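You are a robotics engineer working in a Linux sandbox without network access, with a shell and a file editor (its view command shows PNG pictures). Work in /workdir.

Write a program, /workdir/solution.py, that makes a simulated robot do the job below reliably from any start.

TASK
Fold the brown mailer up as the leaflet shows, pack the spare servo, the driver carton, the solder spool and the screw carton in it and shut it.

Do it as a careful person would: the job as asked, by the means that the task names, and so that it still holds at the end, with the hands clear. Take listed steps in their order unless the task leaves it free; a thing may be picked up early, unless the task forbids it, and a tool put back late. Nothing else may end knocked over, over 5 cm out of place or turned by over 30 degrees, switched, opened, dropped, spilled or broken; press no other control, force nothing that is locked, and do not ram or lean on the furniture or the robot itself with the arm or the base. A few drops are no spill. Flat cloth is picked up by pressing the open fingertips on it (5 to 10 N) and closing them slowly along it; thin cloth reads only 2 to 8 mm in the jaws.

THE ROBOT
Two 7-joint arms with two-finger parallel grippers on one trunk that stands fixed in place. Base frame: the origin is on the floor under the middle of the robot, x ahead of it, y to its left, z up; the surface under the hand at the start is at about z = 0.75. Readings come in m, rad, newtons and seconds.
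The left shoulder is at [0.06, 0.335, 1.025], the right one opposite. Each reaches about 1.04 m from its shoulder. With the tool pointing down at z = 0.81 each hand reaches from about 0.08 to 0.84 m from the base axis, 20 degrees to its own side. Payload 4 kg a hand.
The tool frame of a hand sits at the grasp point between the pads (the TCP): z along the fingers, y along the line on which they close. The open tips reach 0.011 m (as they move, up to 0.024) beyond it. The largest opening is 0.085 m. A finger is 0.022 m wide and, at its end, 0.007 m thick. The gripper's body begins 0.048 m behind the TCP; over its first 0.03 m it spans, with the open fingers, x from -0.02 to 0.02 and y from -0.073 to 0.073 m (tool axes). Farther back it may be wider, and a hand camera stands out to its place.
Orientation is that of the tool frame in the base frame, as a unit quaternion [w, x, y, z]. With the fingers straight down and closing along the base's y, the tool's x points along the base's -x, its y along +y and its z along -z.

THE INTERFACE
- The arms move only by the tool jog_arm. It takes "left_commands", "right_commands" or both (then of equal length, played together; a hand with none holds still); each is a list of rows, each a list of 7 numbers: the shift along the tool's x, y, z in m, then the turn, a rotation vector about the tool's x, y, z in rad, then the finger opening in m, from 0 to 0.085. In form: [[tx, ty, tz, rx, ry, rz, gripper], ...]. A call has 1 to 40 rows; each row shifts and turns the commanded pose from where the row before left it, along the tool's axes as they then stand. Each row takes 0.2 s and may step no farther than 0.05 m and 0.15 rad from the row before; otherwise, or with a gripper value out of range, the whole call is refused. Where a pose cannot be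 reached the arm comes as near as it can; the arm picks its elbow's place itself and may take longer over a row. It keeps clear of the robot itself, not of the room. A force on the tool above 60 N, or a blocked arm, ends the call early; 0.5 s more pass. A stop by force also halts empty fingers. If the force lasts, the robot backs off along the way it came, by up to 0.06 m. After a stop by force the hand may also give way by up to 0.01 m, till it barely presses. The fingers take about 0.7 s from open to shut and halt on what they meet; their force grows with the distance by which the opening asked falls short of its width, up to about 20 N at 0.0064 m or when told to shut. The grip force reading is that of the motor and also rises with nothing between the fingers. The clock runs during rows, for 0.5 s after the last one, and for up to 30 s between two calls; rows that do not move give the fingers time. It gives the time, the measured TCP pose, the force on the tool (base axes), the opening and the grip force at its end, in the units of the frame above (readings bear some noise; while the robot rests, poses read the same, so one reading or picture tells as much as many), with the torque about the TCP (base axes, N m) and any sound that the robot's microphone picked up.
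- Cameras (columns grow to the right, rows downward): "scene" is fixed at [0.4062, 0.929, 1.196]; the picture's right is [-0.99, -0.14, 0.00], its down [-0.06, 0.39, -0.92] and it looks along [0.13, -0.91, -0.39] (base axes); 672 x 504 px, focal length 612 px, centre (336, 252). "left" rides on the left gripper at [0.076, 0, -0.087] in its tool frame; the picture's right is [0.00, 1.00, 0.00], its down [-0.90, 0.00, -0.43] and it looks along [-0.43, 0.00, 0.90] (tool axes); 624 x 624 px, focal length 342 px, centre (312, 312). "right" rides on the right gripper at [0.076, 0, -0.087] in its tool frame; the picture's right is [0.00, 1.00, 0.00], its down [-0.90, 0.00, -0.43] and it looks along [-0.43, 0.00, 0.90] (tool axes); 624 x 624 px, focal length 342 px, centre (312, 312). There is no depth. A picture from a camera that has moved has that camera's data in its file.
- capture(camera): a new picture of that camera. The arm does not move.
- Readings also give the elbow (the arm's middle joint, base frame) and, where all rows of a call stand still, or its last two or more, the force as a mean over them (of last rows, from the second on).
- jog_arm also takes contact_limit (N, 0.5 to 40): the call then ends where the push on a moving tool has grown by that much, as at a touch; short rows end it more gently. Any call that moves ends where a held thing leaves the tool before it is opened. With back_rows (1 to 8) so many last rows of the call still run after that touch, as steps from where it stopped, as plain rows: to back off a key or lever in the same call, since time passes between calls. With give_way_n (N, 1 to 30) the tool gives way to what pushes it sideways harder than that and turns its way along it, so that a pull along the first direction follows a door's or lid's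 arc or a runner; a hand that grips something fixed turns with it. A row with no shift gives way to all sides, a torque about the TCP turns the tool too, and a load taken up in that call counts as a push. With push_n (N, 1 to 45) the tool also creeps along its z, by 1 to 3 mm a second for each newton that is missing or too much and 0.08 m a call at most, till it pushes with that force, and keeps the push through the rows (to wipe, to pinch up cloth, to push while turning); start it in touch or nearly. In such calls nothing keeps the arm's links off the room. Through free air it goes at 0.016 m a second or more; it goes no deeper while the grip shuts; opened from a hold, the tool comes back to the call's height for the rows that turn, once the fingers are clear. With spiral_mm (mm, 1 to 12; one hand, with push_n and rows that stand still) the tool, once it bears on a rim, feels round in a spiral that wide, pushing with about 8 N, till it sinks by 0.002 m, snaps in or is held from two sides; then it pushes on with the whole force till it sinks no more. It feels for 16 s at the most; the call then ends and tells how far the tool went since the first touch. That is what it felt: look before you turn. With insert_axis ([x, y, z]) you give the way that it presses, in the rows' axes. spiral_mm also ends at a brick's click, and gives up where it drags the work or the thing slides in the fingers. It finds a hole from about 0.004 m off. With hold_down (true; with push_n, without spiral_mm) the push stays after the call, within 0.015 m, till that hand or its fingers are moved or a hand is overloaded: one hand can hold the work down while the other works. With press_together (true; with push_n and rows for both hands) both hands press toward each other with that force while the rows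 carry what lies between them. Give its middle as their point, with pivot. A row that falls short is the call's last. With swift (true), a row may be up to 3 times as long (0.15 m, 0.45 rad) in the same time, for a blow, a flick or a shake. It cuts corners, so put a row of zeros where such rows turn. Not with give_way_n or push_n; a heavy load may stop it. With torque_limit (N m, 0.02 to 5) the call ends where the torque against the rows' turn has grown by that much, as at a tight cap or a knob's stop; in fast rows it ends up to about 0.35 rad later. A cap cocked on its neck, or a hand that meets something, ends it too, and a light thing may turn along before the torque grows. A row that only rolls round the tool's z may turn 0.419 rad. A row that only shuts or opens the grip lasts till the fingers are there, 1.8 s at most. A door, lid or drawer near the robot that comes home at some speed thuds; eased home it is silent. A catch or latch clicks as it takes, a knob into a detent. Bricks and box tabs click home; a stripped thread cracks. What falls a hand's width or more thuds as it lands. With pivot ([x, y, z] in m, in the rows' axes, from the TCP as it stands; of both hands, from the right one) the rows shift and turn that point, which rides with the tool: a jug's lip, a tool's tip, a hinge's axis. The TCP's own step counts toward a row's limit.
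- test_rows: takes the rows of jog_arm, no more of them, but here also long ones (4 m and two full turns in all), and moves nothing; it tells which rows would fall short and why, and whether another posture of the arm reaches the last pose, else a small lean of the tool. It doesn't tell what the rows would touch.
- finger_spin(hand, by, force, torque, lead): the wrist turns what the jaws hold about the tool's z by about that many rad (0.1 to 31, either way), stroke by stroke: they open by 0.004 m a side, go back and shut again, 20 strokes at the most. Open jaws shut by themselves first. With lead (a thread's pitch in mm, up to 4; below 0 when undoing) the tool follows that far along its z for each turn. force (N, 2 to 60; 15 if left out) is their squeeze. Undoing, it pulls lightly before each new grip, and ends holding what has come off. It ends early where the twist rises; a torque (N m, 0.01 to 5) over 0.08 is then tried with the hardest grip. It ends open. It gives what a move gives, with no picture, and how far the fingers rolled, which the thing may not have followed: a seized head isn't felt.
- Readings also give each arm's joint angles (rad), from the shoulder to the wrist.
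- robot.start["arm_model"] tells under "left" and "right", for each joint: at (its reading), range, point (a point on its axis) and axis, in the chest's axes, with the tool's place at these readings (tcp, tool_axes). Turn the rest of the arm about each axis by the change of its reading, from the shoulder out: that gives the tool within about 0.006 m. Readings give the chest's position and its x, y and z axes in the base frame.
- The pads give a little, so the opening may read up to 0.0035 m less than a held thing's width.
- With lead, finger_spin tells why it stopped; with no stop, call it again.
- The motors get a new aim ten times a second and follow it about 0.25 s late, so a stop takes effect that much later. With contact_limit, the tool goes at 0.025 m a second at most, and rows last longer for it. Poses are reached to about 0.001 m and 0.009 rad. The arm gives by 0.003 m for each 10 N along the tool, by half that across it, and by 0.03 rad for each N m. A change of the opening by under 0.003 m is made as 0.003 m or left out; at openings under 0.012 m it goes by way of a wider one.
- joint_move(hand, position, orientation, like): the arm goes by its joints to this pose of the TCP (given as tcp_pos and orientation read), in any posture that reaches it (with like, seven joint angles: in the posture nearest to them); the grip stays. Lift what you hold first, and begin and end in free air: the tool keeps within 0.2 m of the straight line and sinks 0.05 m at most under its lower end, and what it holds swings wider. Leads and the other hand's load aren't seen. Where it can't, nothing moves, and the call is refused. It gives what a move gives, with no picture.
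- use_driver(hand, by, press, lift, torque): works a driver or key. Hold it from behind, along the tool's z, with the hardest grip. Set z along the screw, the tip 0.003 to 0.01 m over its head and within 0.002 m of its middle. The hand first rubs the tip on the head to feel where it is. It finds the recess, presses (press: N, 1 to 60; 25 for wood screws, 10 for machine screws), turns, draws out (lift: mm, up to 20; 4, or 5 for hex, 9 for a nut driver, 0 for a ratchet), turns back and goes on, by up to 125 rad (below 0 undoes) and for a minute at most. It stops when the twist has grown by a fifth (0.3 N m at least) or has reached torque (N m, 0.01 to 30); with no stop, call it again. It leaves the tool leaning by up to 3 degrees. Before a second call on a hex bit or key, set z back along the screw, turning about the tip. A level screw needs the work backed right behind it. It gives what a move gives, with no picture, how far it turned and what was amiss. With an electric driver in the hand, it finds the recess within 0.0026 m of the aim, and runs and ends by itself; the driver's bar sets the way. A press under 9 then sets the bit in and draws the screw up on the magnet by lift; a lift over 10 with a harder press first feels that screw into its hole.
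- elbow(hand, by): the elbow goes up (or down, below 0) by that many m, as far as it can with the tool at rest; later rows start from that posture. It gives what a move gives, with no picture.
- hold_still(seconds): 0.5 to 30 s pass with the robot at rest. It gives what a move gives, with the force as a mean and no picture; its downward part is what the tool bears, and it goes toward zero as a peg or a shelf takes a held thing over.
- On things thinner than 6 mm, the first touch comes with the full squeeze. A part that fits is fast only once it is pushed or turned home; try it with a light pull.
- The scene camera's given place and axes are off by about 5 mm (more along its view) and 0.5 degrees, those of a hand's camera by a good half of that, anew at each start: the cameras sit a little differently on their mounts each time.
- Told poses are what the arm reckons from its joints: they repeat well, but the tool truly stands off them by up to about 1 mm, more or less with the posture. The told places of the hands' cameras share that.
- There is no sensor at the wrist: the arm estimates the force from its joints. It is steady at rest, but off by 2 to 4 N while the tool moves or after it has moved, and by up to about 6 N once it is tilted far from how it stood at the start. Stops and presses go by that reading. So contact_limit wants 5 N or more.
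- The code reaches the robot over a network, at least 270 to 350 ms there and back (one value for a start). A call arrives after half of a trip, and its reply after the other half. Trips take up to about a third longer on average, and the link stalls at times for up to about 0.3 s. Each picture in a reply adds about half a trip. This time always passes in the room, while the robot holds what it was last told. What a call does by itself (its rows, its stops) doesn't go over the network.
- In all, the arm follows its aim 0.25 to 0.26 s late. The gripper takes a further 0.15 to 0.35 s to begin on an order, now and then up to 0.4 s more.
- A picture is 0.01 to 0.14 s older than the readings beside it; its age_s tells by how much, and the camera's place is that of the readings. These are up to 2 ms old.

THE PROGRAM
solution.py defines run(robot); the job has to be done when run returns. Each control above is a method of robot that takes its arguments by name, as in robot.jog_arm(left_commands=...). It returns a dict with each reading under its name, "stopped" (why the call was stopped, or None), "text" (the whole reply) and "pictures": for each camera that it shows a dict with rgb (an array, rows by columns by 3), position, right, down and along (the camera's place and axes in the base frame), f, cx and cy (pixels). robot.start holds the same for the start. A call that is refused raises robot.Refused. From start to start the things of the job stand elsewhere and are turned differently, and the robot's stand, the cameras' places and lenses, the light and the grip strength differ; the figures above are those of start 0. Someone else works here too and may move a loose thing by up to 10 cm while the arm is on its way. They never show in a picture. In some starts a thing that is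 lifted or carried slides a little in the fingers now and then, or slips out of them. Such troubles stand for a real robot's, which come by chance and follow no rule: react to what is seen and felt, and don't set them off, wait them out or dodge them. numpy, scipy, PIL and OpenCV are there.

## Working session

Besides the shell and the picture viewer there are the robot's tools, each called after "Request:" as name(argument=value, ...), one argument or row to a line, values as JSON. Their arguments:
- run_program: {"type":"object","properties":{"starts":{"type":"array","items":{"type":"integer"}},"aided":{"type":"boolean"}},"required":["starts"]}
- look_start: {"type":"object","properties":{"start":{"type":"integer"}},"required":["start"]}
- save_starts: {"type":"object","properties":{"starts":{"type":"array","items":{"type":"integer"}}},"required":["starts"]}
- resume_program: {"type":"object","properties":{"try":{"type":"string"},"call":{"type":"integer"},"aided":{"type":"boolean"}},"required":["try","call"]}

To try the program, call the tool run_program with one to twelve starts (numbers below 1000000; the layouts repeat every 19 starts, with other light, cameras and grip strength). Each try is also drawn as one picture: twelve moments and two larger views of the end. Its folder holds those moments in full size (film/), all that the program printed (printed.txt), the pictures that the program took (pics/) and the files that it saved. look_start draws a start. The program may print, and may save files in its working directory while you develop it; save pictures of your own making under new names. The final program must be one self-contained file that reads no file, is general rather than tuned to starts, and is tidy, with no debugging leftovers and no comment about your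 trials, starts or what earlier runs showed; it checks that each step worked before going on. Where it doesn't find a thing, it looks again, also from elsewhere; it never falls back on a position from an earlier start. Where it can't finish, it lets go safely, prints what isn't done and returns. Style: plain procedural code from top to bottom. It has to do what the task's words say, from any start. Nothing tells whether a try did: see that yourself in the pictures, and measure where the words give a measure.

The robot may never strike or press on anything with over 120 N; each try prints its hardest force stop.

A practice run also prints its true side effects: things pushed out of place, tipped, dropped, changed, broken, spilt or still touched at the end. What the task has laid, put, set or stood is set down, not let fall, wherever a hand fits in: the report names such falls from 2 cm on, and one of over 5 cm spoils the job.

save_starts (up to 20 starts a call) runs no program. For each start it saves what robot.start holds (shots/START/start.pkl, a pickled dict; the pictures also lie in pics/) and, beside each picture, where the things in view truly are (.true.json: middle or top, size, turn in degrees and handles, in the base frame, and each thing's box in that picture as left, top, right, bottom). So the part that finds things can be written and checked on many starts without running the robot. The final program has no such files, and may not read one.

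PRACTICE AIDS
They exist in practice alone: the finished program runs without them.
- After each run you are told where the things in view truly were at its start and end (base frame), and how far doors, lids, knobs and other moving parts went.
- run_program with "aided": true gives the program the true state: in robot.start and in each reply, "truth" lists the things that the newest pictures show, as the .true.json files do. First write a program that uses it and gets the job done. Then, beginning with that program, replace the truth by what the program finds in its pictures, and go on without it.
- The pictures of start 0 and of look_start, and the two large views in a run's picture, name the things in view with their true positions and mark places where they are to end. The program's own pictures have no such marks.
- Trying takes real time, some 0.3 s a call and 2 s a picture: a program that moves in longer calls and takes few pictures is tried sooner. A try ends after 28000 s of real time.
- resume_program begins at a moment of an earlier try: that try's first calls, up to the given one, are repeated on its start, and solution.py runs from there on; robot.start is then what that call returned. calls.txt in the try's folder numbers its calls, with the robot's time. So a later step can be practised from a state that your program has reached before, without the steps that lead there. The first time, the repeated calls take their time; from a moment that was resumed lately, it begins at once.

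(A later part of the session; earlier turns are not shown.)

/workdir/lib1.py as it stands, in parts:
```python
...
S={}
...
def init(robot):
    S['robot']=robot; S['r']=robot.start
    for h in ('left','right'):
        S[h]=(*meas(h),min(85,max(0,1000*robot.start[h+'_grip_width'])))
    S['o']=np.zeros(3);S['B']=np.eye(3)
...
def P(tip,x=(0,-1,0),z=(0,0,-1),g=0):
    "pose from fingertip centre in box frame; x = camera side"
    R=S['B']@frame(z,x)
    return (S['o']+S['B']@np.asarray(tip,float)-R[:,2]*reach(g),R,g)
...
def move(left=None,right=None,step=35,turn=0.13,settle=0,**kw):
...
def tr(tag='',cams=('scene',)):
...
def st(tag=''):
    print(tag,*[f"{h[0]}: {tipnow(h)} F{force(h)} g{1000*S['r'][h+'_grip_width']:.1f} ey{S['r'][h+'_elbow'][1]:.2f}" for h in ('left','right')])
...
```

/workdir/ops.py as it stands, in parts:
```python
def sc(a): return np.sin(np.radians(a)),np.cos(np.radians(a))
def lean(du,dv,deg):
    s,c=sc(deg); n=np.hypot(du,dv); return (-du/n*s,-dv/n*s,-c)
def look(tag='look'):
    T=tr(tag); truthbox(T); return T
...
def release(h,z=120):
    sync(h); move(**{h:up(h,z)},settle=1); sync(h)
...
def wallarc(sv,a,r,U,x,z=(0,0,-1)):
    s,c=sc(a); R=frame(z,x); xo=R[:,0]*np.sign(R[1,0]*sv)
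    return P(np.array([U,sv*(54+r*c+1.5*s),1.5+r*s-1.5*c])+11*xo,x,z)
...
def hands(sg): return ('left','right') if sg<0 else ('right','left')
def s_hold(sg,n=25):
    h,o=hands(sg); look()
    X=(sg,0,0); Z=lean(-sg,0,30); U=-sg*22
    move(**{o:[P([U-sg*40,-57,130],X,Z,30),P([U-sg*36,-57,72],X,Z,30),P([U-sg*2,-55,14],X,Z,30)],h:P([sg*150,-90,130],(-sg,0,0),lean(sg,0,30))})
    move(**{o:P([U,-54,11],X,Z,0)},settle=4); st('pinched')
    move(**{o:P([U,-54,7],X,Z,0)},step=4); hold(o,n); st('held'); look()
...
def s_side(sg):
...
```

```bash
cd /workdir; cat ops.py; cat e.py; ls runs; ls runs/021_start16 runs/021_start16/pics runs/021_start16/film
```

```text
def sc(a): return np.sin(np.radians(a)),np.cos(np.radians(a))
def lean(du,dv,deg):
    s,c=sc(deg); n=np.hypot(du,dv); return (-du/n*s,-dv/n*s,-c)
def look(tag='look'):
    T=tr(tag); truthbox(T); return T
def sync(h): S[h]=(*meas(h),S[h][2])
def press(h,uv,n,x,z=(0,0,-1),g=0,z0=3,via=70):
    R=frame(z,x); low=11*abs(R[2,0])+(g/2+7)*abs(R[2,1])
    move(**{h:[P([*uv,via],x,z,g),P([*uv,z0+low+8],x,z,g)]})
    move(**{h:P([*uv,z0+low-2],x,z,g)},step=5)
    hold(h,n); S['held']=(h,meas(h)[0]); st('press')
def follow():
    h,p=S['held']; q=meas(h)[0]; S['o'][:2]+=(q-p)[:2]; S['held']=(h,q)
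def up(h,z=120,g=None):
    t=S['B'].T@(S[h][0]+S[h][1][:,2]*reach(S[h][2])-S['o'])
    return shifted(h,[0,0,max(0,z-t[2])],g)
def release(h,z=120):
    sync(h); move(**{h:up(h,z)},settle=1); sync(h)
def kink(h,d,edge,L,t,x,amax,push=10,tail=()):
    d=np.array([*d,0.]); e=np.cross(UP,d)*t
    pt=lambda r,z:P(d*(r+11)+e+UP*z,x)
    move(**{h:[pt(edge+9,70),pt(edge+9,10)]})
    move(**{h:[pt(edge+9,-1),pt(edge+9,-1),pt(edge-push,-1)]},step=5,settle=1); st('push')
    got=tipnow(h)@d-11; print('  edge',got-edge)
    hinge=got-L
    W=[pt(got-push,-1)]+[pt(hinge+(L-push)*sc(a)[1],-1+(L-push*0.6)*sc(a)[0]) for a in np.linspace(3,amax,int(amax/4.5))]
    move(**{h:W+list(tail)},step=7); st('kinked')
def wallarc(sv,a,r,U,x,z=(0,0,-1)):
    s,c=sc(a); R=frame(z,x); xo=R[:,0]*np.sign(R[1,0]*sv)
    return P(np.array([U,sv*(54+r*c+1.5*s),1.5+r*s-1.5*c])+11*xo,x,z)
F=(0,-1,0); BK=(0,1,0)
def boxyaw(): return np.degrees(np.arctan2(S['B'][1,0],S['B'][0,0]))
def glide(x,y,yaw,f,step=14):
    o0=S['o'].copy(); a0=boxyaw(); da=(yaw-a0+180)%360-180
    k=int(max(np.hypot(x-o0[0],y-o0[1])/step,abs(da)/(step/3),1))+1; W=[]
    for t in np.linspace(0,1,k+1)[1:]:
        setbox(o0[0]+(x-o0[0])*t,o0[1]+(y-o0[1])*t,a0+da*t); W.append(f())
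    return W
def s_place():
    look()
    L=lambda c,z:P([-138-c,66.5+c,z],F); R=lambda c,z:P([138+c,-66.5-c,z],F)
    move(left=[L(8,60),L(8,12)],right=[R(8,60),R(8,12)])
    move(left=[L(8,0.5),L(8,0.5),L(0,0.5)],right=[R(8,0.5),R(8,0.5),R(0,0.5)],step=6); st('cage')
    W=glide(345,180,-90,lambda:(L(0,0.5),R(0,0.5)))
    move(left=[w[0] for w in W],right=[w[1] for w in W],settle=1); st('caged')
    move(left=[L(5,1),L(5,1),L(5,100)],right=[R(5,1),R(5,1),R(5,100)])
def s_front():
    look()
    Z=lean(0,1,31)
    move(left=P([0,20,130],BK,Z,85),right=P([25,-132,100],F))
    press('left',(0,20),35,BK,Z,85)
    kink('right',(0,-1),112,58,25,F,45); follow()
    move(right=[wallarc(-1,a,42,25,F) for a in np.linspace(90,148,10)],step=8); st(); tr('over')
    S['robot'].hold_still(seconds=8)
    move(right=[wallarc(-1,a,42,25,F) for a in np.linspace(140,85,6)]+[P([25,-100,45],F),P([25,-100,130],F)],step=12)
    release('left',150)
def s_flap():
    look()
    Z=lean(0,-1,25); U=0
    move(left=P([U,292,130],F),right=P([15,-12,130],F,Z,85))
    press('right',(0,-12),35,F,Z,85,via=100)
    kink('left',(0,1),272,55,U,F,45,tail=[P([U,228,36],F),P([U,218,34],F)]); tr('kink'); follow()
    move(left=[P([U,262,38],F),P([U,266,80],F)],step=15); tr('rest')
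def s_raise():
    U=25; X=(1,0,0); Z=lean(1,0,30)
    release('right',110)
    move(left=[P([U,232,80],X,g=66)],right=P([168,0,110],(-1,0,0),Z,70)); look()
    press('right',(168,0),30,(-1,0,0),Z,70)
    move(left=[P([U,232,22],X,g=66)])
    move(left=[P([U,217,22],X,g=30),P([U,217,22],X,g=0)],step=5,settle=4); st('pinch'); tr()
    def at(p):
        s,c=sc(p); r=163; l=np.interp(p,[100,145],[0,15]); ls,lc=sc(l)
        return P([U,54+r*c-22*ls,r*s+22*lc],X,lean(0,-1,l))
    for A in (np.linspace(5,45,9),np.linspace(50,100,9),np.linspace(105,130,5),np.linspace(135,148,3)):
        move(left=[at(p) for p in A],step=18); st(); tr(A[-1])
    S['robot'].hold_still(seconds=8)
    move(left=[at(p) for p in np.linspace(143,86,10)],step=20); st(); tr()
    move(left=[shifted('left',[0,0,0],50)]*4+[shifted('left',[0,0,70],50)]); tr('free')
    release('right',150); tr('done')
def hands(sg): return ('left','right') if sg<0 else ('right','left')
def s_hold(sg,n=25):
    h,o=hands(sg); look()
    X=(sg,0,0); Z=lean(-sg,0,30); U=-sg*22
    move(**{o:[P([U-sg*40,-57,130],X,Z,30),P([U-sg*36,-57,72],X,Z,30),P([U-sg*2,-55,14],X,Z,30)],h:P([sg*150,-90,130],(-sg,0,0),lean(sg,0,30))})
    move(**{o:P([U,-54,11],X,Z,0)},settle=4); st('pinched')
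    move(**{o:P([U,-54,7],X,Z,0)},step=4); hold(o,n); st('held'); look()
def s_ears(sg):
    h,o=hands(sg); Z=lean(sg,0,55); X=(-sg,0,0)
    E=lambda w,v,z=16,g=0:P([sg*w,v,z],X,Z,g)
    move(**{h:[E(150,-85,60),E(104,-80)]})
    move(**{h:[E(104,-30)]},step=10); st('front ear'); tr()
    move(**{h:[E(110,-50),E(150,-50),E(150,84),E(104,84)]},step=25)
    move(**{h:[E(104,32)]},step=10); st('back ear'); tr()
    move(**{h:[E(110,50),E(150,50),E(150,0,g=85)]},step=25,settle=2); tr('kinked')
    move(**{h:[E(110,1,g=85),E(90,1,g=55),E(70,1,g=50)]},step=8); st(); tr('70')
    move(**{h:[E(58,1,g=50)]},step=6); st(); tr('58')
    move(**{h:[E(52,1,g=50)]},step=6); st(); tr('52')
    S['robot'].hold_still(seconds=5)
    move(**{h:[E(120,1,g=50),E(170,0,80)]},step=15); tr('ears')
def s_side(sg):
    h,o=hands(sg); look()
    def Q(w,z,lam=0,g=0,v=0,ref='lead'):
        s,c=sc(lam); k,b={'lead':(g/2+7,0),'ledge':(g/2+13,6),'outer':(-g/2,0)}[ref]
        return P([sg*(w+k*c-b*s),v,z-k*s-b*c],F,lean(sg,0,lam),g)
    V=-28; edge=209; push=8
    move(**{h:[Q(edge+9,90,v=V),Q(edge+9,10,v=V)]})
    move(**{h:[Q(edge+9,-1,v=V),Q(edge+9,-1,v=V),Q(edge-push,-1,v=V)]},step=5,settle=1); st('push')
    got=tipnow(h)[0]*sg-7; print('  edge',got-edge); L=61; H=got-L
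    move(**{h:[Q(got-push,-1,v=V)]+[Q(H+(L-push)*sc(a)[1],-1+(L-push*0.6)*sc(a)[0],v=V) for a in np.linspace(3,58,12)]},step=7); st('kinked'); tr()
    C=lambda p,g=0,R=92:Q(83+R*sc(p)[1],1.5+R*sc(p)[0],40,g,0,'ledge')
    move(**{h:[Q(215,45,v=V),Q(215,22,40,ref='ledge')]},step=15); tr('rest')
    move(**{h:[Q(185,22,40,ref='ledge'),C(20),C(30),C(40)]},step=10); st(); tr('40')
    move(**{h:[C(50),C(60),C(70),C(80,15)]},step=10); st(); tr('80')
    move(**{h:[C(90,36),C(100,36),C(110,36)]},step=10); st(); tr('110')
    O=lambda w,z,lam,g:Q(w,z,lam,g,0,'outer')
    move(**{h:[O(85,48,38,36),O(85,40,20,36)]},step=5); st(); tr('20deg')
    move(**{h:[O(85,25,0,32)]},step=5); st(); tr('0deg')
    move(**{h:[O(85,22,0,18)]},step=5,settle=3); st(); tr('18')
    move(**{h:[O(79.5,22,0,0)]},step=5,settle=4); st(); tr('shut')
    move(**{h:[O(94,22,0,30)]},step=5,settle=4)
    move(**{h:[O(94,90,0,30)]}); tr('free')
def run(robot):
    init(robot)
    s_side(-1)
    for c in ('left','right'): robot.capture(camera=c)
002_start16
003_start16
004_start16
005_start16
006_start16
007_start16
008_start16
009_start16
010_start16
011_start16
012_start16
013_start16
014_start16
015_start16
016_start16
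017_start16
018_start16
019_start16
020_start16
021_start16
runs/021_start16:
calls.txt
film
film.png
pics
printed.txt
solution.py

runs/021_start16/film:
00_160s.png
01_161s.png
02_173s.png
03_176s.png
04_179s.png
05_183s.png
06_185s.png
07_187s.png
08_190s.png
09_195s.png
10_199s.png
11_201s.png

runs/021_start16/pics:
104_right.json
104_right.png
105_scene.json
105_scene.png
110_scene.json
110_scene.png
112_scene.json
112_scene.png
114_scene.json
114_scene.png
116_scene.json
116_scene.png
118_scene.json
118_scene.png
120_scene.json
120_scene.png
122_scene.json
122_scene.png
124_scene.json
124_scene.png
126_scene.json
126_scene.png
129_scene.json
129_scene.png
130_left.json
130_left.png
131_right.json
131_right.png
```

```bash
cd /workdir; cat runs/021_start16/printed.txt; cat runs/021_start16/calls.txt | tail -55 | cut -c1-200
```

```text
look box [352. 193. 752.] yaw -90.0 tilt 0 BW=72 FW=89 LBE=81 LFE=95 RBE=-1 ROW=1 RWT=-1
push l: [-213.   -28.1   -0. ] F[-7.3 -0.1  2.4] g0.0 ey0.50 r: [ 20.6 -53.4   9. ] F[ 8.   0.3 24.2] g3.3 ey-0.15
  edge -2.961642438088859
kinked l: [-184.4  -28.2   50.1] F[-9.2 -2.2 11.1] g0.0 ey0.48 r: [ 20.8 -53.4   9. ] F[ 7.8  0.3 24.2] g3.3 ey-0.15
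 box [-1.  0.  2.] yaw -89.0 tilt 0 BW=72 FW=89 LBE=81 LFE=95 LIW=54 LWT=5 RBE=-1 ROW=1 RWT=-1
rest box [-1.  0.  2.] yaw -89.0 tilt 0 BW=72 FW=89 LBE=81 LFE=95 LIW=24 RBE=-1 RIW=1 ROW=1 RWT=-1
 l: [-160.6   -0.5   47.5] F[ 2.2 -0.  -2.8] g0.0 ey0.74 r: [ 20.6 -53.7   8.9] F[ 7.3  0.2 24.2] g3.3 ey-0.15
40 box [-1.  0.  2.] yaw -89.0 tilt 1 BW=72 FW=90 LBE=81 LFE=95 LIW=39 LOW=24 LWT=7 RBE=-1 RIW=1 ROW=1 RWT=-1
 l: [-112.4   -0.8   74.2] F[ 0.6 -0.3 -0.6] g14.7 ey0.73 r: [ 20.5 -53.7   9. ] F[ 6.7  0.4 24.1] g3.3 ey-0.15
80 box [-1.  0.  2.] yaw -89.0 tilt 0 BW=72 FW=89 LBE=81 LFE=95 LIW=41 LOW=65 LWT=8 RBE=-1 ROW=1 RWT=-1
 l: [-72.5   0.   64.1] F[0.1 0.1 0.6] g36.9 ey0.72 r: [ 20.4 -53.7   8.8] F[ 6.8  0.5 23.7] g3.3 ey-0.15
110 box [-1.  0.  2.] yaw -89.0 tilt 0 BW=72 FW=89 LBE=92 LFE=97 LIW=52 LOW=91 LWT=17 LID=1 RBE=-1 ROW=1 RWT=-1
 l: [-68.6  -0.2  46.7] F[ 2.  -0.9  1.8] g36.3 ey0.62 r: [ 20.3 -53.8   8.8] F[ 8.1  0.3 24.7] g3.3 ey-0.15
20deg box [-1.  0.  1.] yaw -89.0 tilt 0 BW=72 FW=89 LBE=95 LFE=95 LIW=62 LOW=90 LWT=50 LID=1 ROW=1 RWT=-1
 l: [-69.5  -0.5  28.6] F[ 0.4 -0.9 10.6] g33.9 ey0.48 r: [ 20.2 -53.8   8.7] F[ 7.5  0.5 25.2] g3.3 ey-0.15
0deg box [-2.  0.  1.] yaw -89.0 tilt 0 BW=72 FW=89 LBE=93 LFE=95 LIW=102 LOW=90 LWT=42 LID=1 ROW=1 RWT=-1
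 l: [-73.   -0.3  25.4] F[ 7.1 -1.2  8.5] g27.9 ey0.48 r: [ 19.9 -53.3   8.6] F[ 7.3  0.5 24.7] g3.3 ey-0.15
18 box [-2.  0.  1.] yaw -89.0 tilt 0 BW=73 FW=89 LBE=89 LFE=94 LIW=114 LOW=90 LWT=38 LID=1 ROW=1 RWT=-1
 l: [-74.6   0.1  24.9] F[10.  -4.4  8.8] g26.7 ey0.48 r: [ 18.8 -53.4   8.6] F[ 5.8  0.8 24.1] g3.3 ey-0.15
shut box [-3.  0.  1.] yaw -89.0 tilt 0 BW=73 FW=89 LBE=89 LFE=94 LIW=115 LOW=90 LWT=39 LID=1 ROW=1 RWT=-1
free box [-4.  0.  2.] yaw -88.0 tilt 0 BW=74 FW=89 LBE=81 LFE=93 LIW=66 LOW=51 LWT=24 ROW=1 RWT=-1
52 118.6 s jog_arm
53 120.6 s jog_arm
54 121.0 s capture
55 121.5 s capture
56 125.0 s jog_arm
57 126.8 s jog_arm
58 127.9 s jog_arm
59 129.3 s jog_arm
60 129.6 s capture
61 131.8 s jog_arm
62 133.6 s jog_arm
63 133.9 s capture
64 137.3 s jog_arm
65 139.4 s jog_arm
66 139.7 s capture
67 142.3 s jog_arm
68 142.6 s capture
69 145.8 s jog_arm
70 146.2 s capture
71 147.6 s jog_arm
72 147.9 s capture
73 148.9 s jog_arm
74 149.9 s jog_arm
75 150.3 s capture
76 156.3 s hold_still
77 159.3 s jog_arm
78 159.6 s capture
79 160.1 s capture
80 160.6 s capture
81 161.1 s capture
82 166.7 s jog_arm
83 169.4 s jog_arm
84 172.8 s jog_arm
85 173.1 s capture
86 175.9 s jog_arm
87 176.3 s capture
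88 179.1 s jog_arm
89 179.4 s capture
90 182.3 s jog_arm
91 182.6 s capture
92 184.8 s jog_arm
93 185.2 s capture
94 187.0 s jog_arm
95 187.3 s capture
96 189.3 s jog_arm
97 189.6 s capture
98 192.1 s jog_arm
99 192.4 s capture
100 194.4 s jog_arm
101 194.8 s capture
102 197.6 s jog_arm
103 198.8 s jog_arm
104 199.1 s capture
105 199.6 s capture
106 200.2 s capture
```

View /workdir/runs/021_start16/film.png

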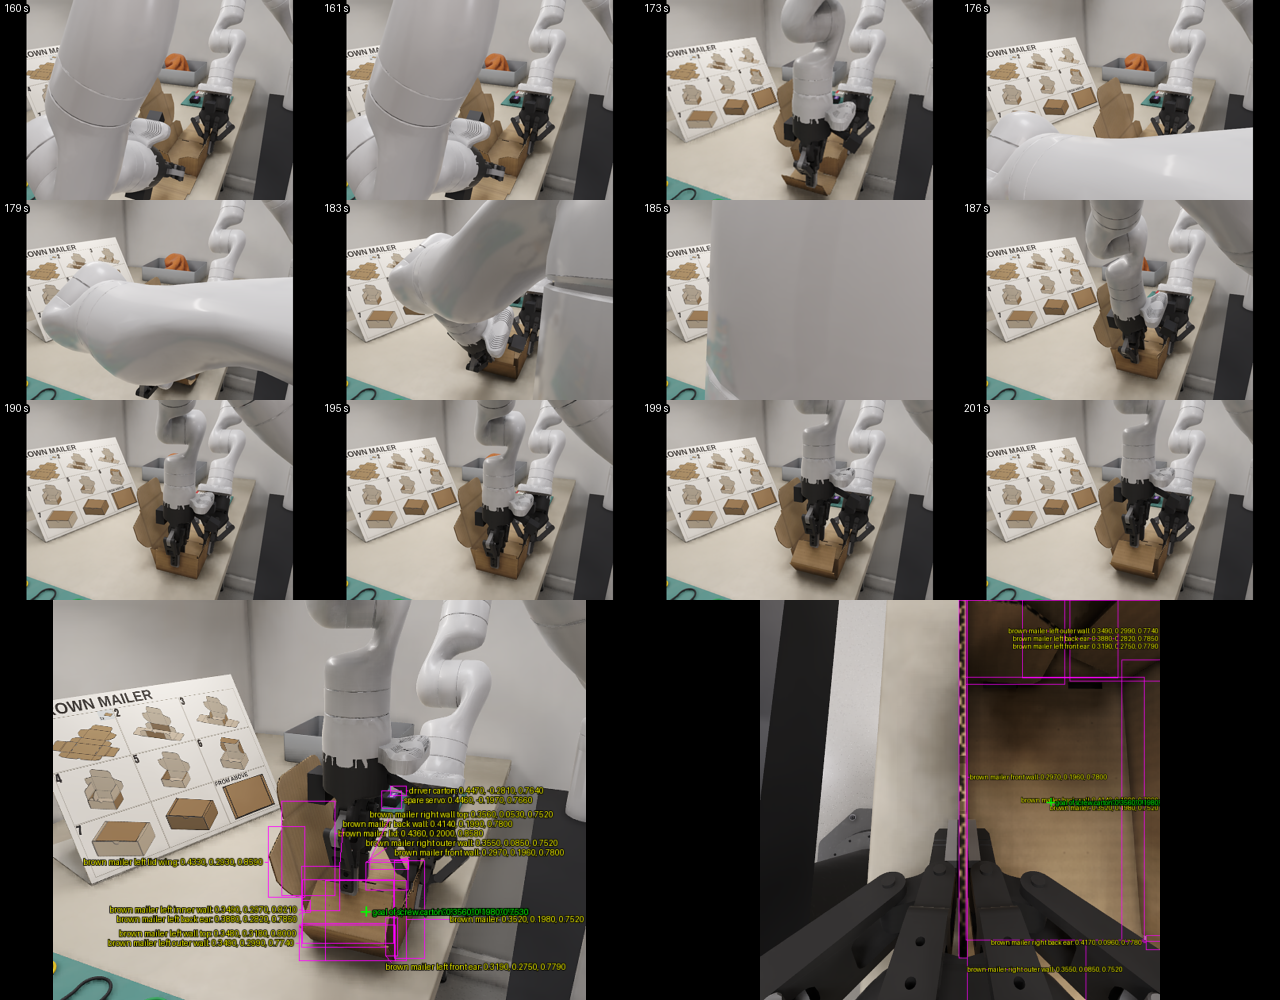

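```bash
cd /workdir; python3 -c "
from PIL import Image
ims=[Image.open(f'runs/021_start16/pics/{n}_scene.png').crop((230,230,480,480)).resize((500,500),Image.LANCZOS) for n in (118,120,122,124,126,129)]
W=Image.new('RGB',(1500,1000))
for i,im in enumerate(ims): W.paste(im,((i%3)*500,(i//3)*500))
W.save('v/a.png')
ims=[Image.open(f'runs/021_start16/pics/{n}.png') for n in ('130_left','131_right')]
W=Image.new('RGB',(1248,624))
for i,im in enumerate(ims): W.paste(im,(i*624,0))
W.save('v/b.png')
"
```

```text
(no output)
```

View /workdir/v/a.png

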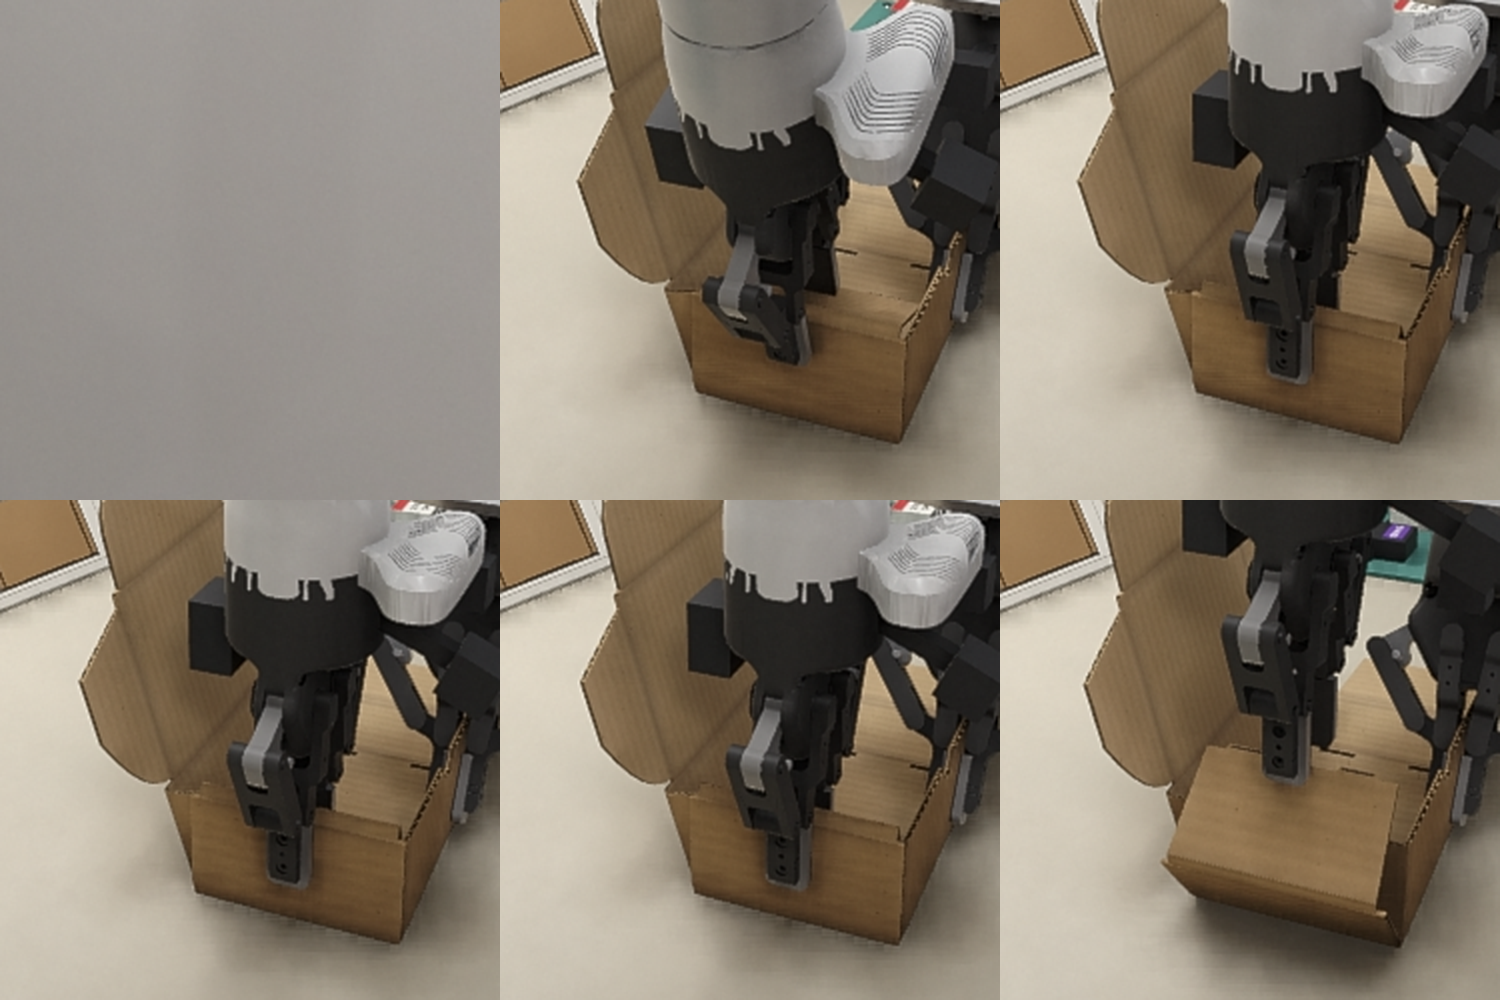

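View /workdir/v/b.png

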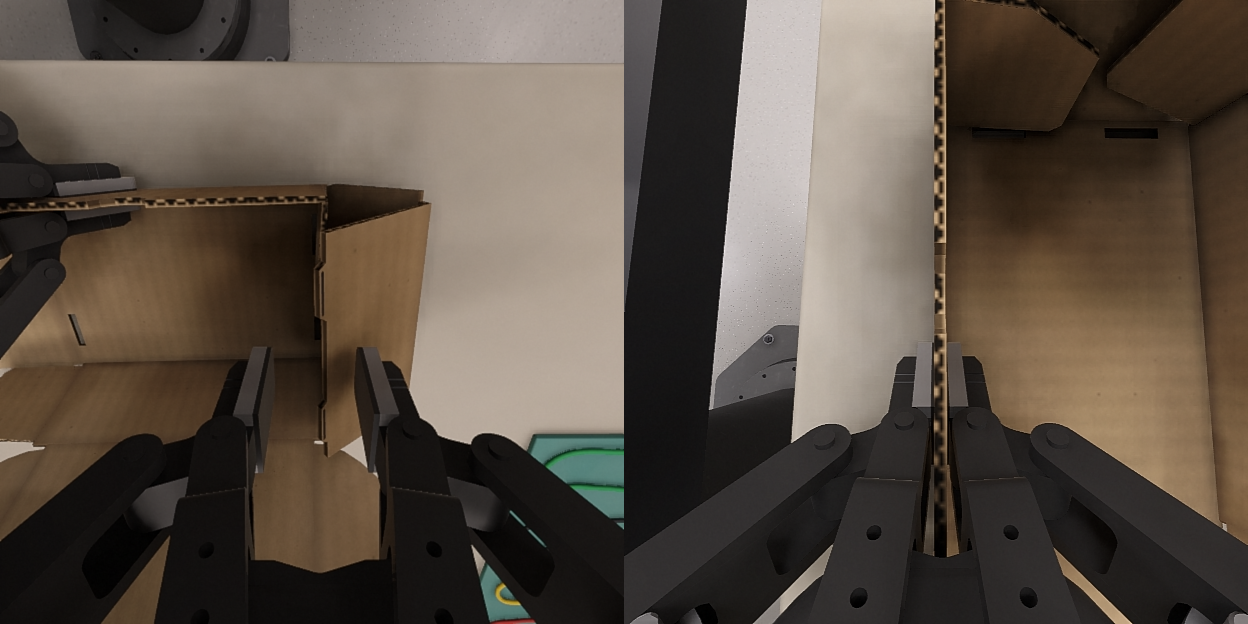

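```bash
cd /workdir; cut -c1-220 runs/019_start16/printed.txt; echo; tail -25 runs/018_start16/printed.txt | cut -c1-200; cat runs/018_start16/calls.txt | tr '\n' ';' | cut -c1-1500
```

```text
look box [348. 186. 752.] yaw -88.0 tilt 0 BW=81 LID=1 RBE=-1 RFE=-5 RIW=1 RWT=-1 TF=4
pinched l: [-150.1  -90.6  130.3] F[ 2.1 -1.1  0.1] g0.0 ey0.41 r: [ 22.3 -53.9  10.8] F[ 1.9 -0.9 -2.2] g3.3 ey-0.17
held l: [-150.   -90.8  130.4] F[ 2.1 -1.1  0.1] g0.0 ey0.41 r: [ 17.2 -52.3  10.2] F[ 7.8 -2.1 21.2] g2.7 ey-0.16
look box [-4.   1.1  2. ] yaw -88.0 tilt 0 BW=79 FW=90 LFE=-5 LID=1 RBE=-1 RFE=-5 RIW=1 RWT=-1
front ear l: [-104.4  -31.1   16.3] F[ 2.4 -3.5 -2.3] g0.0 ey0.67 r: [ 20.3 -53.1  10.2] F[ 8.2 -2.  22.3] g3.3 ey-0.16
 box [-1.  1.  2.] yaw -88.0 tilt 0 BW=79 FW=90 LBE=-1 LFE=59 RFE=-5 RWT=-1
back ear l: [-111.4   39.2   16. ] F[-4.5 12.4  1.6] g0.0 ey0.66 r: [ 19.7 -58.   10.4] F[10.8 -5.2 22.9] g3.9 ey-0.17
 box [-6.2 -5.8  2. ] yaw -84.0 tilt 1 BW=104 FW=90 LBE=17 LFE=28 LOW=-2 LWT=2 RFE=-5 ROW=1
kinked box [-5.1 -1.8  2. ] yaw -86.0 tilt 0 BW=80 FW=90 LBE=5 LFE=28 RFE=-5 ROW=1
 l: [-71.3  -0.5  16.9] F[-0.1 -4.4 -0.9] g51.9 ey0.66 r: [ 16.7 -51.4   9.5] F[ 7.8 -0.7 22. ] g3.6 ey-0.16
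70 box [-1.9  4.1  1. ] yaw -90.0 tilt 0 BW=76 FW=90 LBE=100 LFE=140 RFE=-5 ROW=1
 l: [-58.2  -0.9  16.6] F[ 2.4 -2.7 -1.5] g50.7 ey0.66 r: [ 16.7 -51.3   9.5] F[ 7.7 -0.8 22.1] g3.6 ey-0.16
58 box [-1.9  4.1  2. ] yaw -90.0 tilt 0 BW=74 FW=90 LBE=125 LFE=155 RFE=-5 ROW=1
   !! stopped in row 1 (left hand): the held thing left the tool; the commanded pose is now the measured one
 l: [-53.9   0.6  16. ] F[-2.  -3.4 -2.8] g50.1 ey0.66 r: [ 16.5 -51.4   9.4] F[ 8.4 -1.3 23.3] g3.3 ey-0.16
52 box [-1.9  3.1  2. ] yaw -90.0 tilt 0 BW=72 FW=90 LBE=137 LFE=160 RFE=-5 ROW=1
ears box [-2.9  3.1  2. ] yaw -90.0 tilt 0 BW=72 FW=89 LBE=81 LFE=95 RFE=-5 ROW=1 RWT=-1

over box [0.  0.1 1. ] yaw -89.0 tilt 0 FW=141 LFE=-12 RFE=-12
look box [-0.  -0.9  2. ] yaw -89.0 tilt 0 FW=84 LFE=-5 RFE=-5
press l: [  0.4 291.7 128.4] F[ 1.6 -1.6  0.7] g0.0 ey0.35 r: [-1.  -9.5  7.1] F[ 6.8 -9.2 29.3] g86.1 ey-0.05
push l: [  0.1 281.6   0.5] F[ 1.2 15.  -0.4] g0.0 ey0.35 r: [-1.5 -9.   7. ] F[  8.1 -10.4  32.9] g86.1 ey-0.05
  edge -1.4321694947013839
kinked l: [  0.2 219.4  33.4] F[2.  4.4 0.2] g0.0 ey0.36 r: [-1.7 -9.3  7. ] F[  7.6 -10.1  32.7] g86.1 ey-0.05
kink box [-2.  2.  1.] yaw -88.0 tilt 0 FW=84 LFE=-5 LID=2 RFE=-5 TF=110
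rest box [-1.3  1.8  1. ] yaw -88.0 tilt 0 FW=84 LFE=-5 LID=1 RFE=-5 TF=56
look box [-1.3  1.8  2. ] yaw -88.0 tilt 0 LID=1 RFE=-5 TF=56
press l: [ 29.7 229.6  77.5] F[ 0.9 -0.9  0. ] g66.9 ey0.29 r: [166.3   0.7   7.6] F[11.9 -3.1 25.2] g74.4 ey-0.31
pinch l: [ 25.  217.   20.3] F[1.2 1.2 1.4] g3.3 ey0.28 r: [165.2   0.5   7.7] F[11.6 -2.7 26. ] g74.4 ey-0.30
 box [-3.   0.1  2. ] yaw -88.0 tilt 0 RFE=-5 RIW=0 RWT=-0 TF=90
 l: [ 24.9 169.7 136. ] F[-0.6  0.8  0.7] g3.3 ey0.30 r: [164.8   0.3   7.8] F[11.7 -2.7 26.3] g74.4 ey-0.30
45.0 box [-3.   0.1  4. ] yaw -88.0 tilt 0 BW=37 LID=12 RFE=-5 RIW=1 ROW=-1 RWT=1 TF=42
 l: [ 24.6  26.1 181.5] F[-0.6  1.6 -0.8] g3.3 ey0.32 r: [164.7   0.3   7.8] F[11.6 -2.7 26.2] g74.4 ey-0.30
100.0 box [-3.   0.1  3. ] yaw -88.0 tilt 0 BW=95 LID=7 RFE=-5 RIW=1 TF=-12
 l: [ 24.7 -53.4 146.3] F[-1.2  1.3 -0.5] g3.3 ey0.32 r: [164.6   0.3   7.7] F[11.2 -3.1 28.1] g74.7 ey-0.30
130.0 box [-3.  -0.9  3. ] yaw -88.0 tilt 1 FW=84 LID=6 RFE=-5 RIW=1 TF=-32
 l: [ 24.3 -88.5 107.8] F[-1.8  4.1  1.2] g3.3 ey0.31 r: [164.    0.2   7.5] F[10.4 -3.4 27.7] g74.7 ey-0.30
148.0 box [-3.1 -1.9  2. ] yaw -88.0 tilt 0 FW=84 LID=14 RBE=-4 RFE=-5 RIW=1 ROW=0 RWT=-1 TF=-47
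 l: [ 24.2  65.9 183.6] F[-1.5 -1.7  0.9] g2.7 ey0.31 r: [163.8   0.3   7.6] F[ 9.9 -3.4 27.3] g74.7 ey-0.30
 box [-4.1 -1.9  2. ] yaw -88.0 tilt 1 BW=84 LID=2 RBE=-1 RFE=-5 RIW=1 ROW=1 RWT=-1 TF=4
free box [-4.1 -1.9  1. ] yaw -88.0 tilt 0 BW=81 FW=84 LID=1 RBE=-1 RFE=-5 RIW=1 RWT=-1 TF=4
   !! stopped in row 2 (right hand): the held thing left the tool; the commanded pose is now the measured one
done box [-4.1 -1.9  2. ] yaw -88.0 tilt 0 BW=81 LID=1 RBE=-1 RFE=-5 RIW=1 RWT=-1 TF=4
1 0.2 s capture;2 4.0 s jog_arm;3 5.8 s jog_arm;4 8.5 s jog_arm;5 10.3 s jog_arm;6 10.6 s capture;7 17.4 s jog_arm;8 19.1 s jog_arm;9 20.3 s jog_arm;10 21.7 s jog_arm;11 23.1 s jog_arm;12 25.8 s jog_arm;13 28.8 s jog_arm;14 32.4 s jog_arm;15 32.8 s capture;16 41.8 s hold_still;17 46.0 s jog_arm;18 48.0 s jog_arm;19 48.4 s capture;20 55.7 s jog_arm;21 57.5 s jog_arm;22 58.7 s jog_arm;23 60.2 s jog_arm;24 61.9 s jog_arm;25 64.6 s jog_arm;26 69.0 s jog_arm;27 69.4 s capture;28 72.3 s jog_arm;29 72.7 s capture;30 74.5 s jog_arm;31 78.9 s jog_arm;32 79.2 s capture;33 81.0 s jog_arm;34 82.3 s jog_arm;35 84.2 s jog_arm;36 86.2 s jog_arm;37 89.5 s jog_arm;38 89.8 s capture;39 92.6 s jog_arm;40 93.0 s capture;41 95.8 s jog_arm;42 96.1 s capture;43 98.9 s jog_arm;44 99.3 s capture;45 101.3 s jog_arm;46 101.7 s capture;47 110.7 s hold_still;48 113.5 s jog_arm;49 113.8 s capture;50 116.9 s jog_arm;51 117.2 s capture;52 118.6 s jog_arm;53 120.6 s jog_arm;54 121.0 s capture;
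```

```bash
cd /workdir
cat > e.py <<'E'
def run(robot):
    init(robot); sg=-1; h='left'
    look()
    Z=lean(sg,0.5,55); X=(-sg,0,0)
    E=lambda w,v,z=34,g=0:P([sg*w,v,z],X,Z,g)
    move(**{h:[E(160,40,60),E(150,100,50),E(66,90)]})
    move(**{h:[E(66,63)]},step=6); st(); tr('push')
    move(**{h:[E(66,61)]},step=6); st(); tr('push')
    for s in (3,10,30):
        move(**{h:[E(66,61)]},step=6)
        robot.hold_still(seconds=s)
        move(**{h:[E(66,80)]},step=6,settle=3); tr(s)
    move(**{h:[E(150,100,50),E(190,40,90)]})
    s_side(-1)
E
cat lib1.py ops.py e.py > solution.py
```

```text
(no output)
```

Request:
resume_program(
  try="019_start16",
  call=80,
  aided=true,
)

```text
start 16: the program ran to its end; ended at 267 s after 43 calls; force stops 0; side effects: spares box is still touched; spares box front is still touched; picture: runs/022_start16/film.png
truly, at the start (base frame, m): brown mailer middle [0.416, 0.099, 0.751], turned -96.0 degrees; spare servo middle [0.446, -0.197, 0.766], turned -89.0 degrees; brown mailer inside top [0.42, 0.099, 0.753], turned -96.0 degrees; driver carton middle [0.447, -0.281, 0.764], turned -89.0 degrees; solder spool middle [0.356, -0.198, 0.765], turned -89.0 degrees; screw carton middle [0.357, -0.282, 0.764], turned -89.0 degrees; brown mailer back wall middle [0.499, 0.091, 0.751], turned to -0.0 degrees (shut 90.0, open 0.0); picking board middle [0.401, -0.24, 0.753], turned -89.0 degrees; brown mailer left outer wall middle [0.427, 0.211, 0.751], turned to -0.0 degrees (shut 90.0, open 0.0); brown mailer left back ear middle [0.508, 0.194, 0.751], turned to 0.0 degrees (shut 90.0, open 0.0); brown mailer front wall middle [0.334, 0.108, 0.751], turned to 0.0 degrees (shut 90.0, open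 0.0); brown mailer right back ear middle [0.487, -0.012, 0.751], turned to 0.0 degrees (shut 90.0, open 0.0); brown mailer right outer wall middle [0.405, -0.013, 0.751], turned to -0.0 degrees (shut 90.0, open 0.0); brown mailer left wall top middle [0.431, 0.243, 0.751], turned to 0.0 degrees (shut 90.0, open 0.0); brown mailer lid middle [0.58, 0.083, 0.751], turned to -0.0 degrees (shut 90.0, open 0.0); brown mailer left front ear middle [0.345, 0.21, 0.751], turned to -0.0 degrees (shut 90.0, open 0.0)
truly, at the end (base frame, m): brown mailer middle [0.351, 0.197, 0.752], turned -88.0 degrees; spare servo middle [0.446, -0.197, 0.766], turned -89.0 degrees; brown mailer inside top [0.355, 0.198, 0.753], turned -88.0 degrees; driver carton middle [0.447, -0.281, 0.764], turned -89.0 degrees; solder spool middle [0.356, -0.198, 0.765], turned -89.0 degrees; brown mailer front wall middle [0.297, 0.196, 0.78], turned to 89.1 degrees (shut 90.0, open 0.0); brown mailer left inner wall middle [0.348, 0.293, 0.818], turned to 72.0 degrees (shut 90.0, open 0.0); brown mailer left wall top middle [0.347, 0.317, 0.8], turned to 26.9 degrees (shut 90.0, open 0.0); brown mailer left lid wing middle [0.42, 0.293, 0.861], turned to 1.4 degrees (shut 90.0, open 0.0); brown mailer left back ear middle [0.384, 0.282, 0.783], turned to 80.6 degrees (shut 90.0, open 0.0); brown mailer left front ear middle [0.318, 0.276, 0.78], turned to 90.0 degrees (shut 90.0, open 0.0); brown mailer left outer wall middle [0.348, 0.299, 0.774], turned to 51.6 degrees (shut 90.0, open 0.0); brown mailer right outer wall middle [0.355, 0.085, 0.752], turned to 0.9 degrees (shut 90.0, open 0.0); brown mailer lid middle [0.424, 0.2, 0.86], turned to 1.0 degrees (shut 90.0, open 0.0); brown mailer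 back wall middle [0.41, 0.199, 0.78], turned to 79.7 degrees (shut 90.0, open 0.0); brown mailer right wall top middle [0.356, 0.053, 0.752], turned to -0.6 degrees (shut 90.0, open 0.0)
truly, parts that move: brown mailer back wall turns from 90 (shut) to 0 (open) degrees: -0 at the start, -0 to 92.6 on the way, 79.7 at the end; brown mailer left outer wall turns from 90 (shut) to 0 (open) degrees: -0 at the start, -0.2 to 90.6 on the way, 51.6 at the end; brown mailer left back ear turns from 90 (shut) to 0 (open) degrees: 0 at the start, 0 to 91.1 on the way, 80.6 at the end; brown mailer front wall turns from 90 (shut) to 0 (open) degrees: 0 at the start, 0 to 92.5 on the way, 89.1 at the end; brown mailer right back ear turns from 90 (shut) to 0 (open) degrees: 0 at the start, -1.1 to 0 on the way, -1 at the end; brown mailer right outer wall turns from 90 (shut) to 0 (open) degrees: -0 at the start, -0 to 1.2 on the way, 0.9 at the end; brown mailer left wall top turns from 90 (shut) to 0 (open) degrees: 0 at the start, 0 to 55.9 on the way, 26.9 at the end; brown mailer lid turns from 90 (shut) to 0 (open) degrees: -0 at the start, -0 to 1.2 on the way, 1 at the end

3 box [-2.  0.  2.] yaw -89.0 tilt 0 BW=85 FW=89 LBE=80 LFE=95 LLW=2 LOW=0 LID=1 RBE=-1 ROW=1 RWT=-1
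10 box [-3.  0.  2.] yaw -89.0 tilt 0 BW=84 FW=89 LBE=80 LFE=95 LLW=2 LID=1 RBE=-1 ROW=1 RWT=-1
30 box [-4. -1.  2.] yaw -88.0 tilt 0 BW=84 FW=89 LBE=80 LFE=95 LLW=2 LID=1 RBE=-1 ROW=1 RWT=-1
look box [-4. -1.  2.] yaw -88.0 tilt 0 BW=81 FW=89 LBE=80 LFE=95 LLW=2 RBE=-1 ROW=1 RWT=-1
push l: [-212.8  -29.6    0.4] F[-8.8 -1.2  2.4] g0.0 ey0.50 r: [ 19.7 -54.    7.9] F[ 4.9 -0.1 26.3] g2.7 ey-0.15
  edge -3.205065055355419
kinked l: [-183.9  -29.2   49.8] F[-9.7 -1.4 11.1] g0.0 ey0.49 r: [ 20.5 -54.    7.9] F[ 7.2 -0.4 25.5] g2.7 ey-0.15
 box [ 1. -0.  2.] yaw -88.0 tilt 0 BW=81 FW=89 LBE=80 LFE=95 LIW=54 LLW=2 LWT=4 RBE=-1 ROW=1 RWT=-1
rest box [0. 0. 2.] yaw -88.0 tilt 0 BW=81 FW=89 LBE=80 LFE=95 LIW=25 LWT=0 LID=1 RBE=-1 ROW=1 RWT=-1
 l: [-159.4   -1.1   47. ] F[ 0.5 -1.6 -1.4] g0.0 ey0.74 r: [ 20.4 -54.    7.8] F[ 6.   0.5 24.6] g2.7 ey-0.15
40 box [0. 0. 2.] yaw -88.0 tilt 0 BW=81 FW=89 LBE=80 LFE=95 LIW=41 LLW=2 LOW=22 LWT=8 LID=1 RBE=-1 ROW=1 RWT=-1
 l: [-111.2   -0.5   74.4] F[0.3 0.8 0.6] g14.7 ey0.73 r: [ 20.4 -54.    7.8] F[ 5.5  0.3 25.1] g2.7 ey-0.15
80 box [0. 0. 1.] yaw -88.0 tilt 0 BW=80 FW=89 LBE=82 LFE=95 LIW=47 LLW=2 LOW=61 LWT=10 LID=1 RBE=-1 ROW=1 RWT=-1
 l: [-71.9  -0.6  63.2] F[-1.7 -0.7  0.8] g36.0 ey0.72 r: [ 20.3 -54.    7.8] F[ 5.4  0.2 24.9] g2.7 ey-0.15
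110 box [0. 0. 1.] yaw -88.0 tilt 0 BW=79 FW=89 LBE=91 LFE=95 LIW=55 LLW=2 LOW=91 LWT=16 LID=1 RBE=-1 ROW=1 RWT=-1
 l: [-67.7  -0.8  46.4] F[ 0.1 -0.3  1.2] g36.3 ey0.61 r: [ 20.3 -54.    7.8] F[ 5.5  0.4 24. ] g2.7 ey-0.15
20deg box [0. 0. 1.] yaw -88.0 tilt 0 BW=79 FW=89 LBE=89 LFE=95 LIW=98 LLW=2 LOW=90 LWT=16 LID=1 ROW=1 RWT=-1
 l: [-69.1  -0.8  25.7] F[-2.2 -0.6  2.5] g31.5 ey0.48 r: [ 20.2 -54.    7.8] F[ 5.7  0.  24.3] g2.7 ey-0.15
0deg box [0. 0. 1.] yaw -88.0 tilt 0 BW=79 FW=89 LBE=90 LFE=95 LIW=130 LLW=1 LOW=90 LWT=16 LID=1 ROW=1 RWT=-1
 l: [-74.6  -0.6  22. ] F[ 4.3 -0.6  1.8] g20.4 ey0.48 r: [ 20.1 -54.    7.8] F[ 5.4  0.5 24.4] g2.7 ey-0.15
18 box [0. 0. 2.] yaw -88.0 tilt 0 BW=79 FW=89 LBE=90 LFE=92 LIW=124 LLW=1 LOW=90 LWT=38 LID=1 ROW=1 RWT=-1
 l: [-80.   -0.7  21.1] F[-1.1  0.7  0.8] g9.6 ey0.48 r: [ 20.  -54.    7.8] F[ 5.2  0.2 24. ] g2.7 ey-0.15
shut box [0. 0. 2.] yaw -88.0 tilt 0 BW=80 FW=89 LBE=90 LFE=90 LIW=123 LLW=1 LOW=90 LWT=56 LID=1 ROW=1 RWT=-1
free box [0. 0. 2.] yaw -88.0 tilt 0 BW=80 FW=89 LBE=81 LFE=90 LIW=72 LLW=1 LOW=52 LWT=27 LID=1 ROW=1 RWT=-1
```

```bash
cd /workdir
cat >> ops.py <<'E'
def s_back(amax=162):
    look(); U=25; h='left'
    W=lambda a,r=45,l=0:wallarc(1,a,r,U,BK,lean(0,1,l))
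    move(**{h:[P([U,100,250],(1,0,0)),P([U,190,230],BK,lean(0,1,20)),P([U,160,70],BK,lean(0,1,20))]})
    move(**{h:[W(85,48,20),W(100,47,18),W(120,45,8),W(135),W(145)]},step=10); st(); tr('145')
    move(**{h:[W(155),W(amax)]},step=5); st(); tr('over')
    S['robot'].hold_still(seconds=8)
    move(**{h:[W(150),W(135),W(120,45,8),W(100,47,18),W(85,48,20),P([U,110,70],BK,lean(0,1,20))]},step=10); tr('rest')
    move(**{h:[P([U,170,90],BK,lean(0,1,20)),P([-150,170,150],BK)]})
    move(**{h:[P([-220,0,150],(1,0,0))]})
    release('right',150); tr('done')
def s_ears(sg):
    h,o=hands(sg); Z=lean(sg,0,55); X=(-sg,0,0)
    E=lambda w,v,z=14,g=0:P([sg*w,v,z],X,Z,g)
    def K(sv,a,r=38):
        s,c=sc(a); return E(80+r*c-6,sv*(54-r*s+8))
    move(**{h:[E(150,-85,60),E(112,-85)]})
    move(**{h:[K(-1,a) for a in (0,20,40,55)]},step=10); st('front ear'); tr()
    move(**{h:[E(110,-50),E(150,-50),E(150,88),E(112,88)]},step=25); look()
    move(**{h:[K(1,a) for a in (0,20,40,55)]},step=10); st('back ear'); tr()
    move(**{h:[E(110,50),E(150,50),E(150,0,g=70)]},step=25,settle=2); look('kinked')
    move(**{h:[E(115,0,g=70),E(90,0,g=40),E(70,0,g=36)]},step=8); st(); tr('70')
    move(**{h:[E(60,0,g=36)]},step=6); st(); tr('60')
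    S['robot'].hold_still(seconds=3)
    move(**{h:[E(120,0,g=36),E(170,0,80)]},step=15); tr('ears')
E
cat > e.py <<'E'
def run(robot):
    init(robot)
    s_back(); s_hold(-1); s_ears(-1)
E
cat lib1.py ops.py e.py > solution.py
```

```text
(no output)
```

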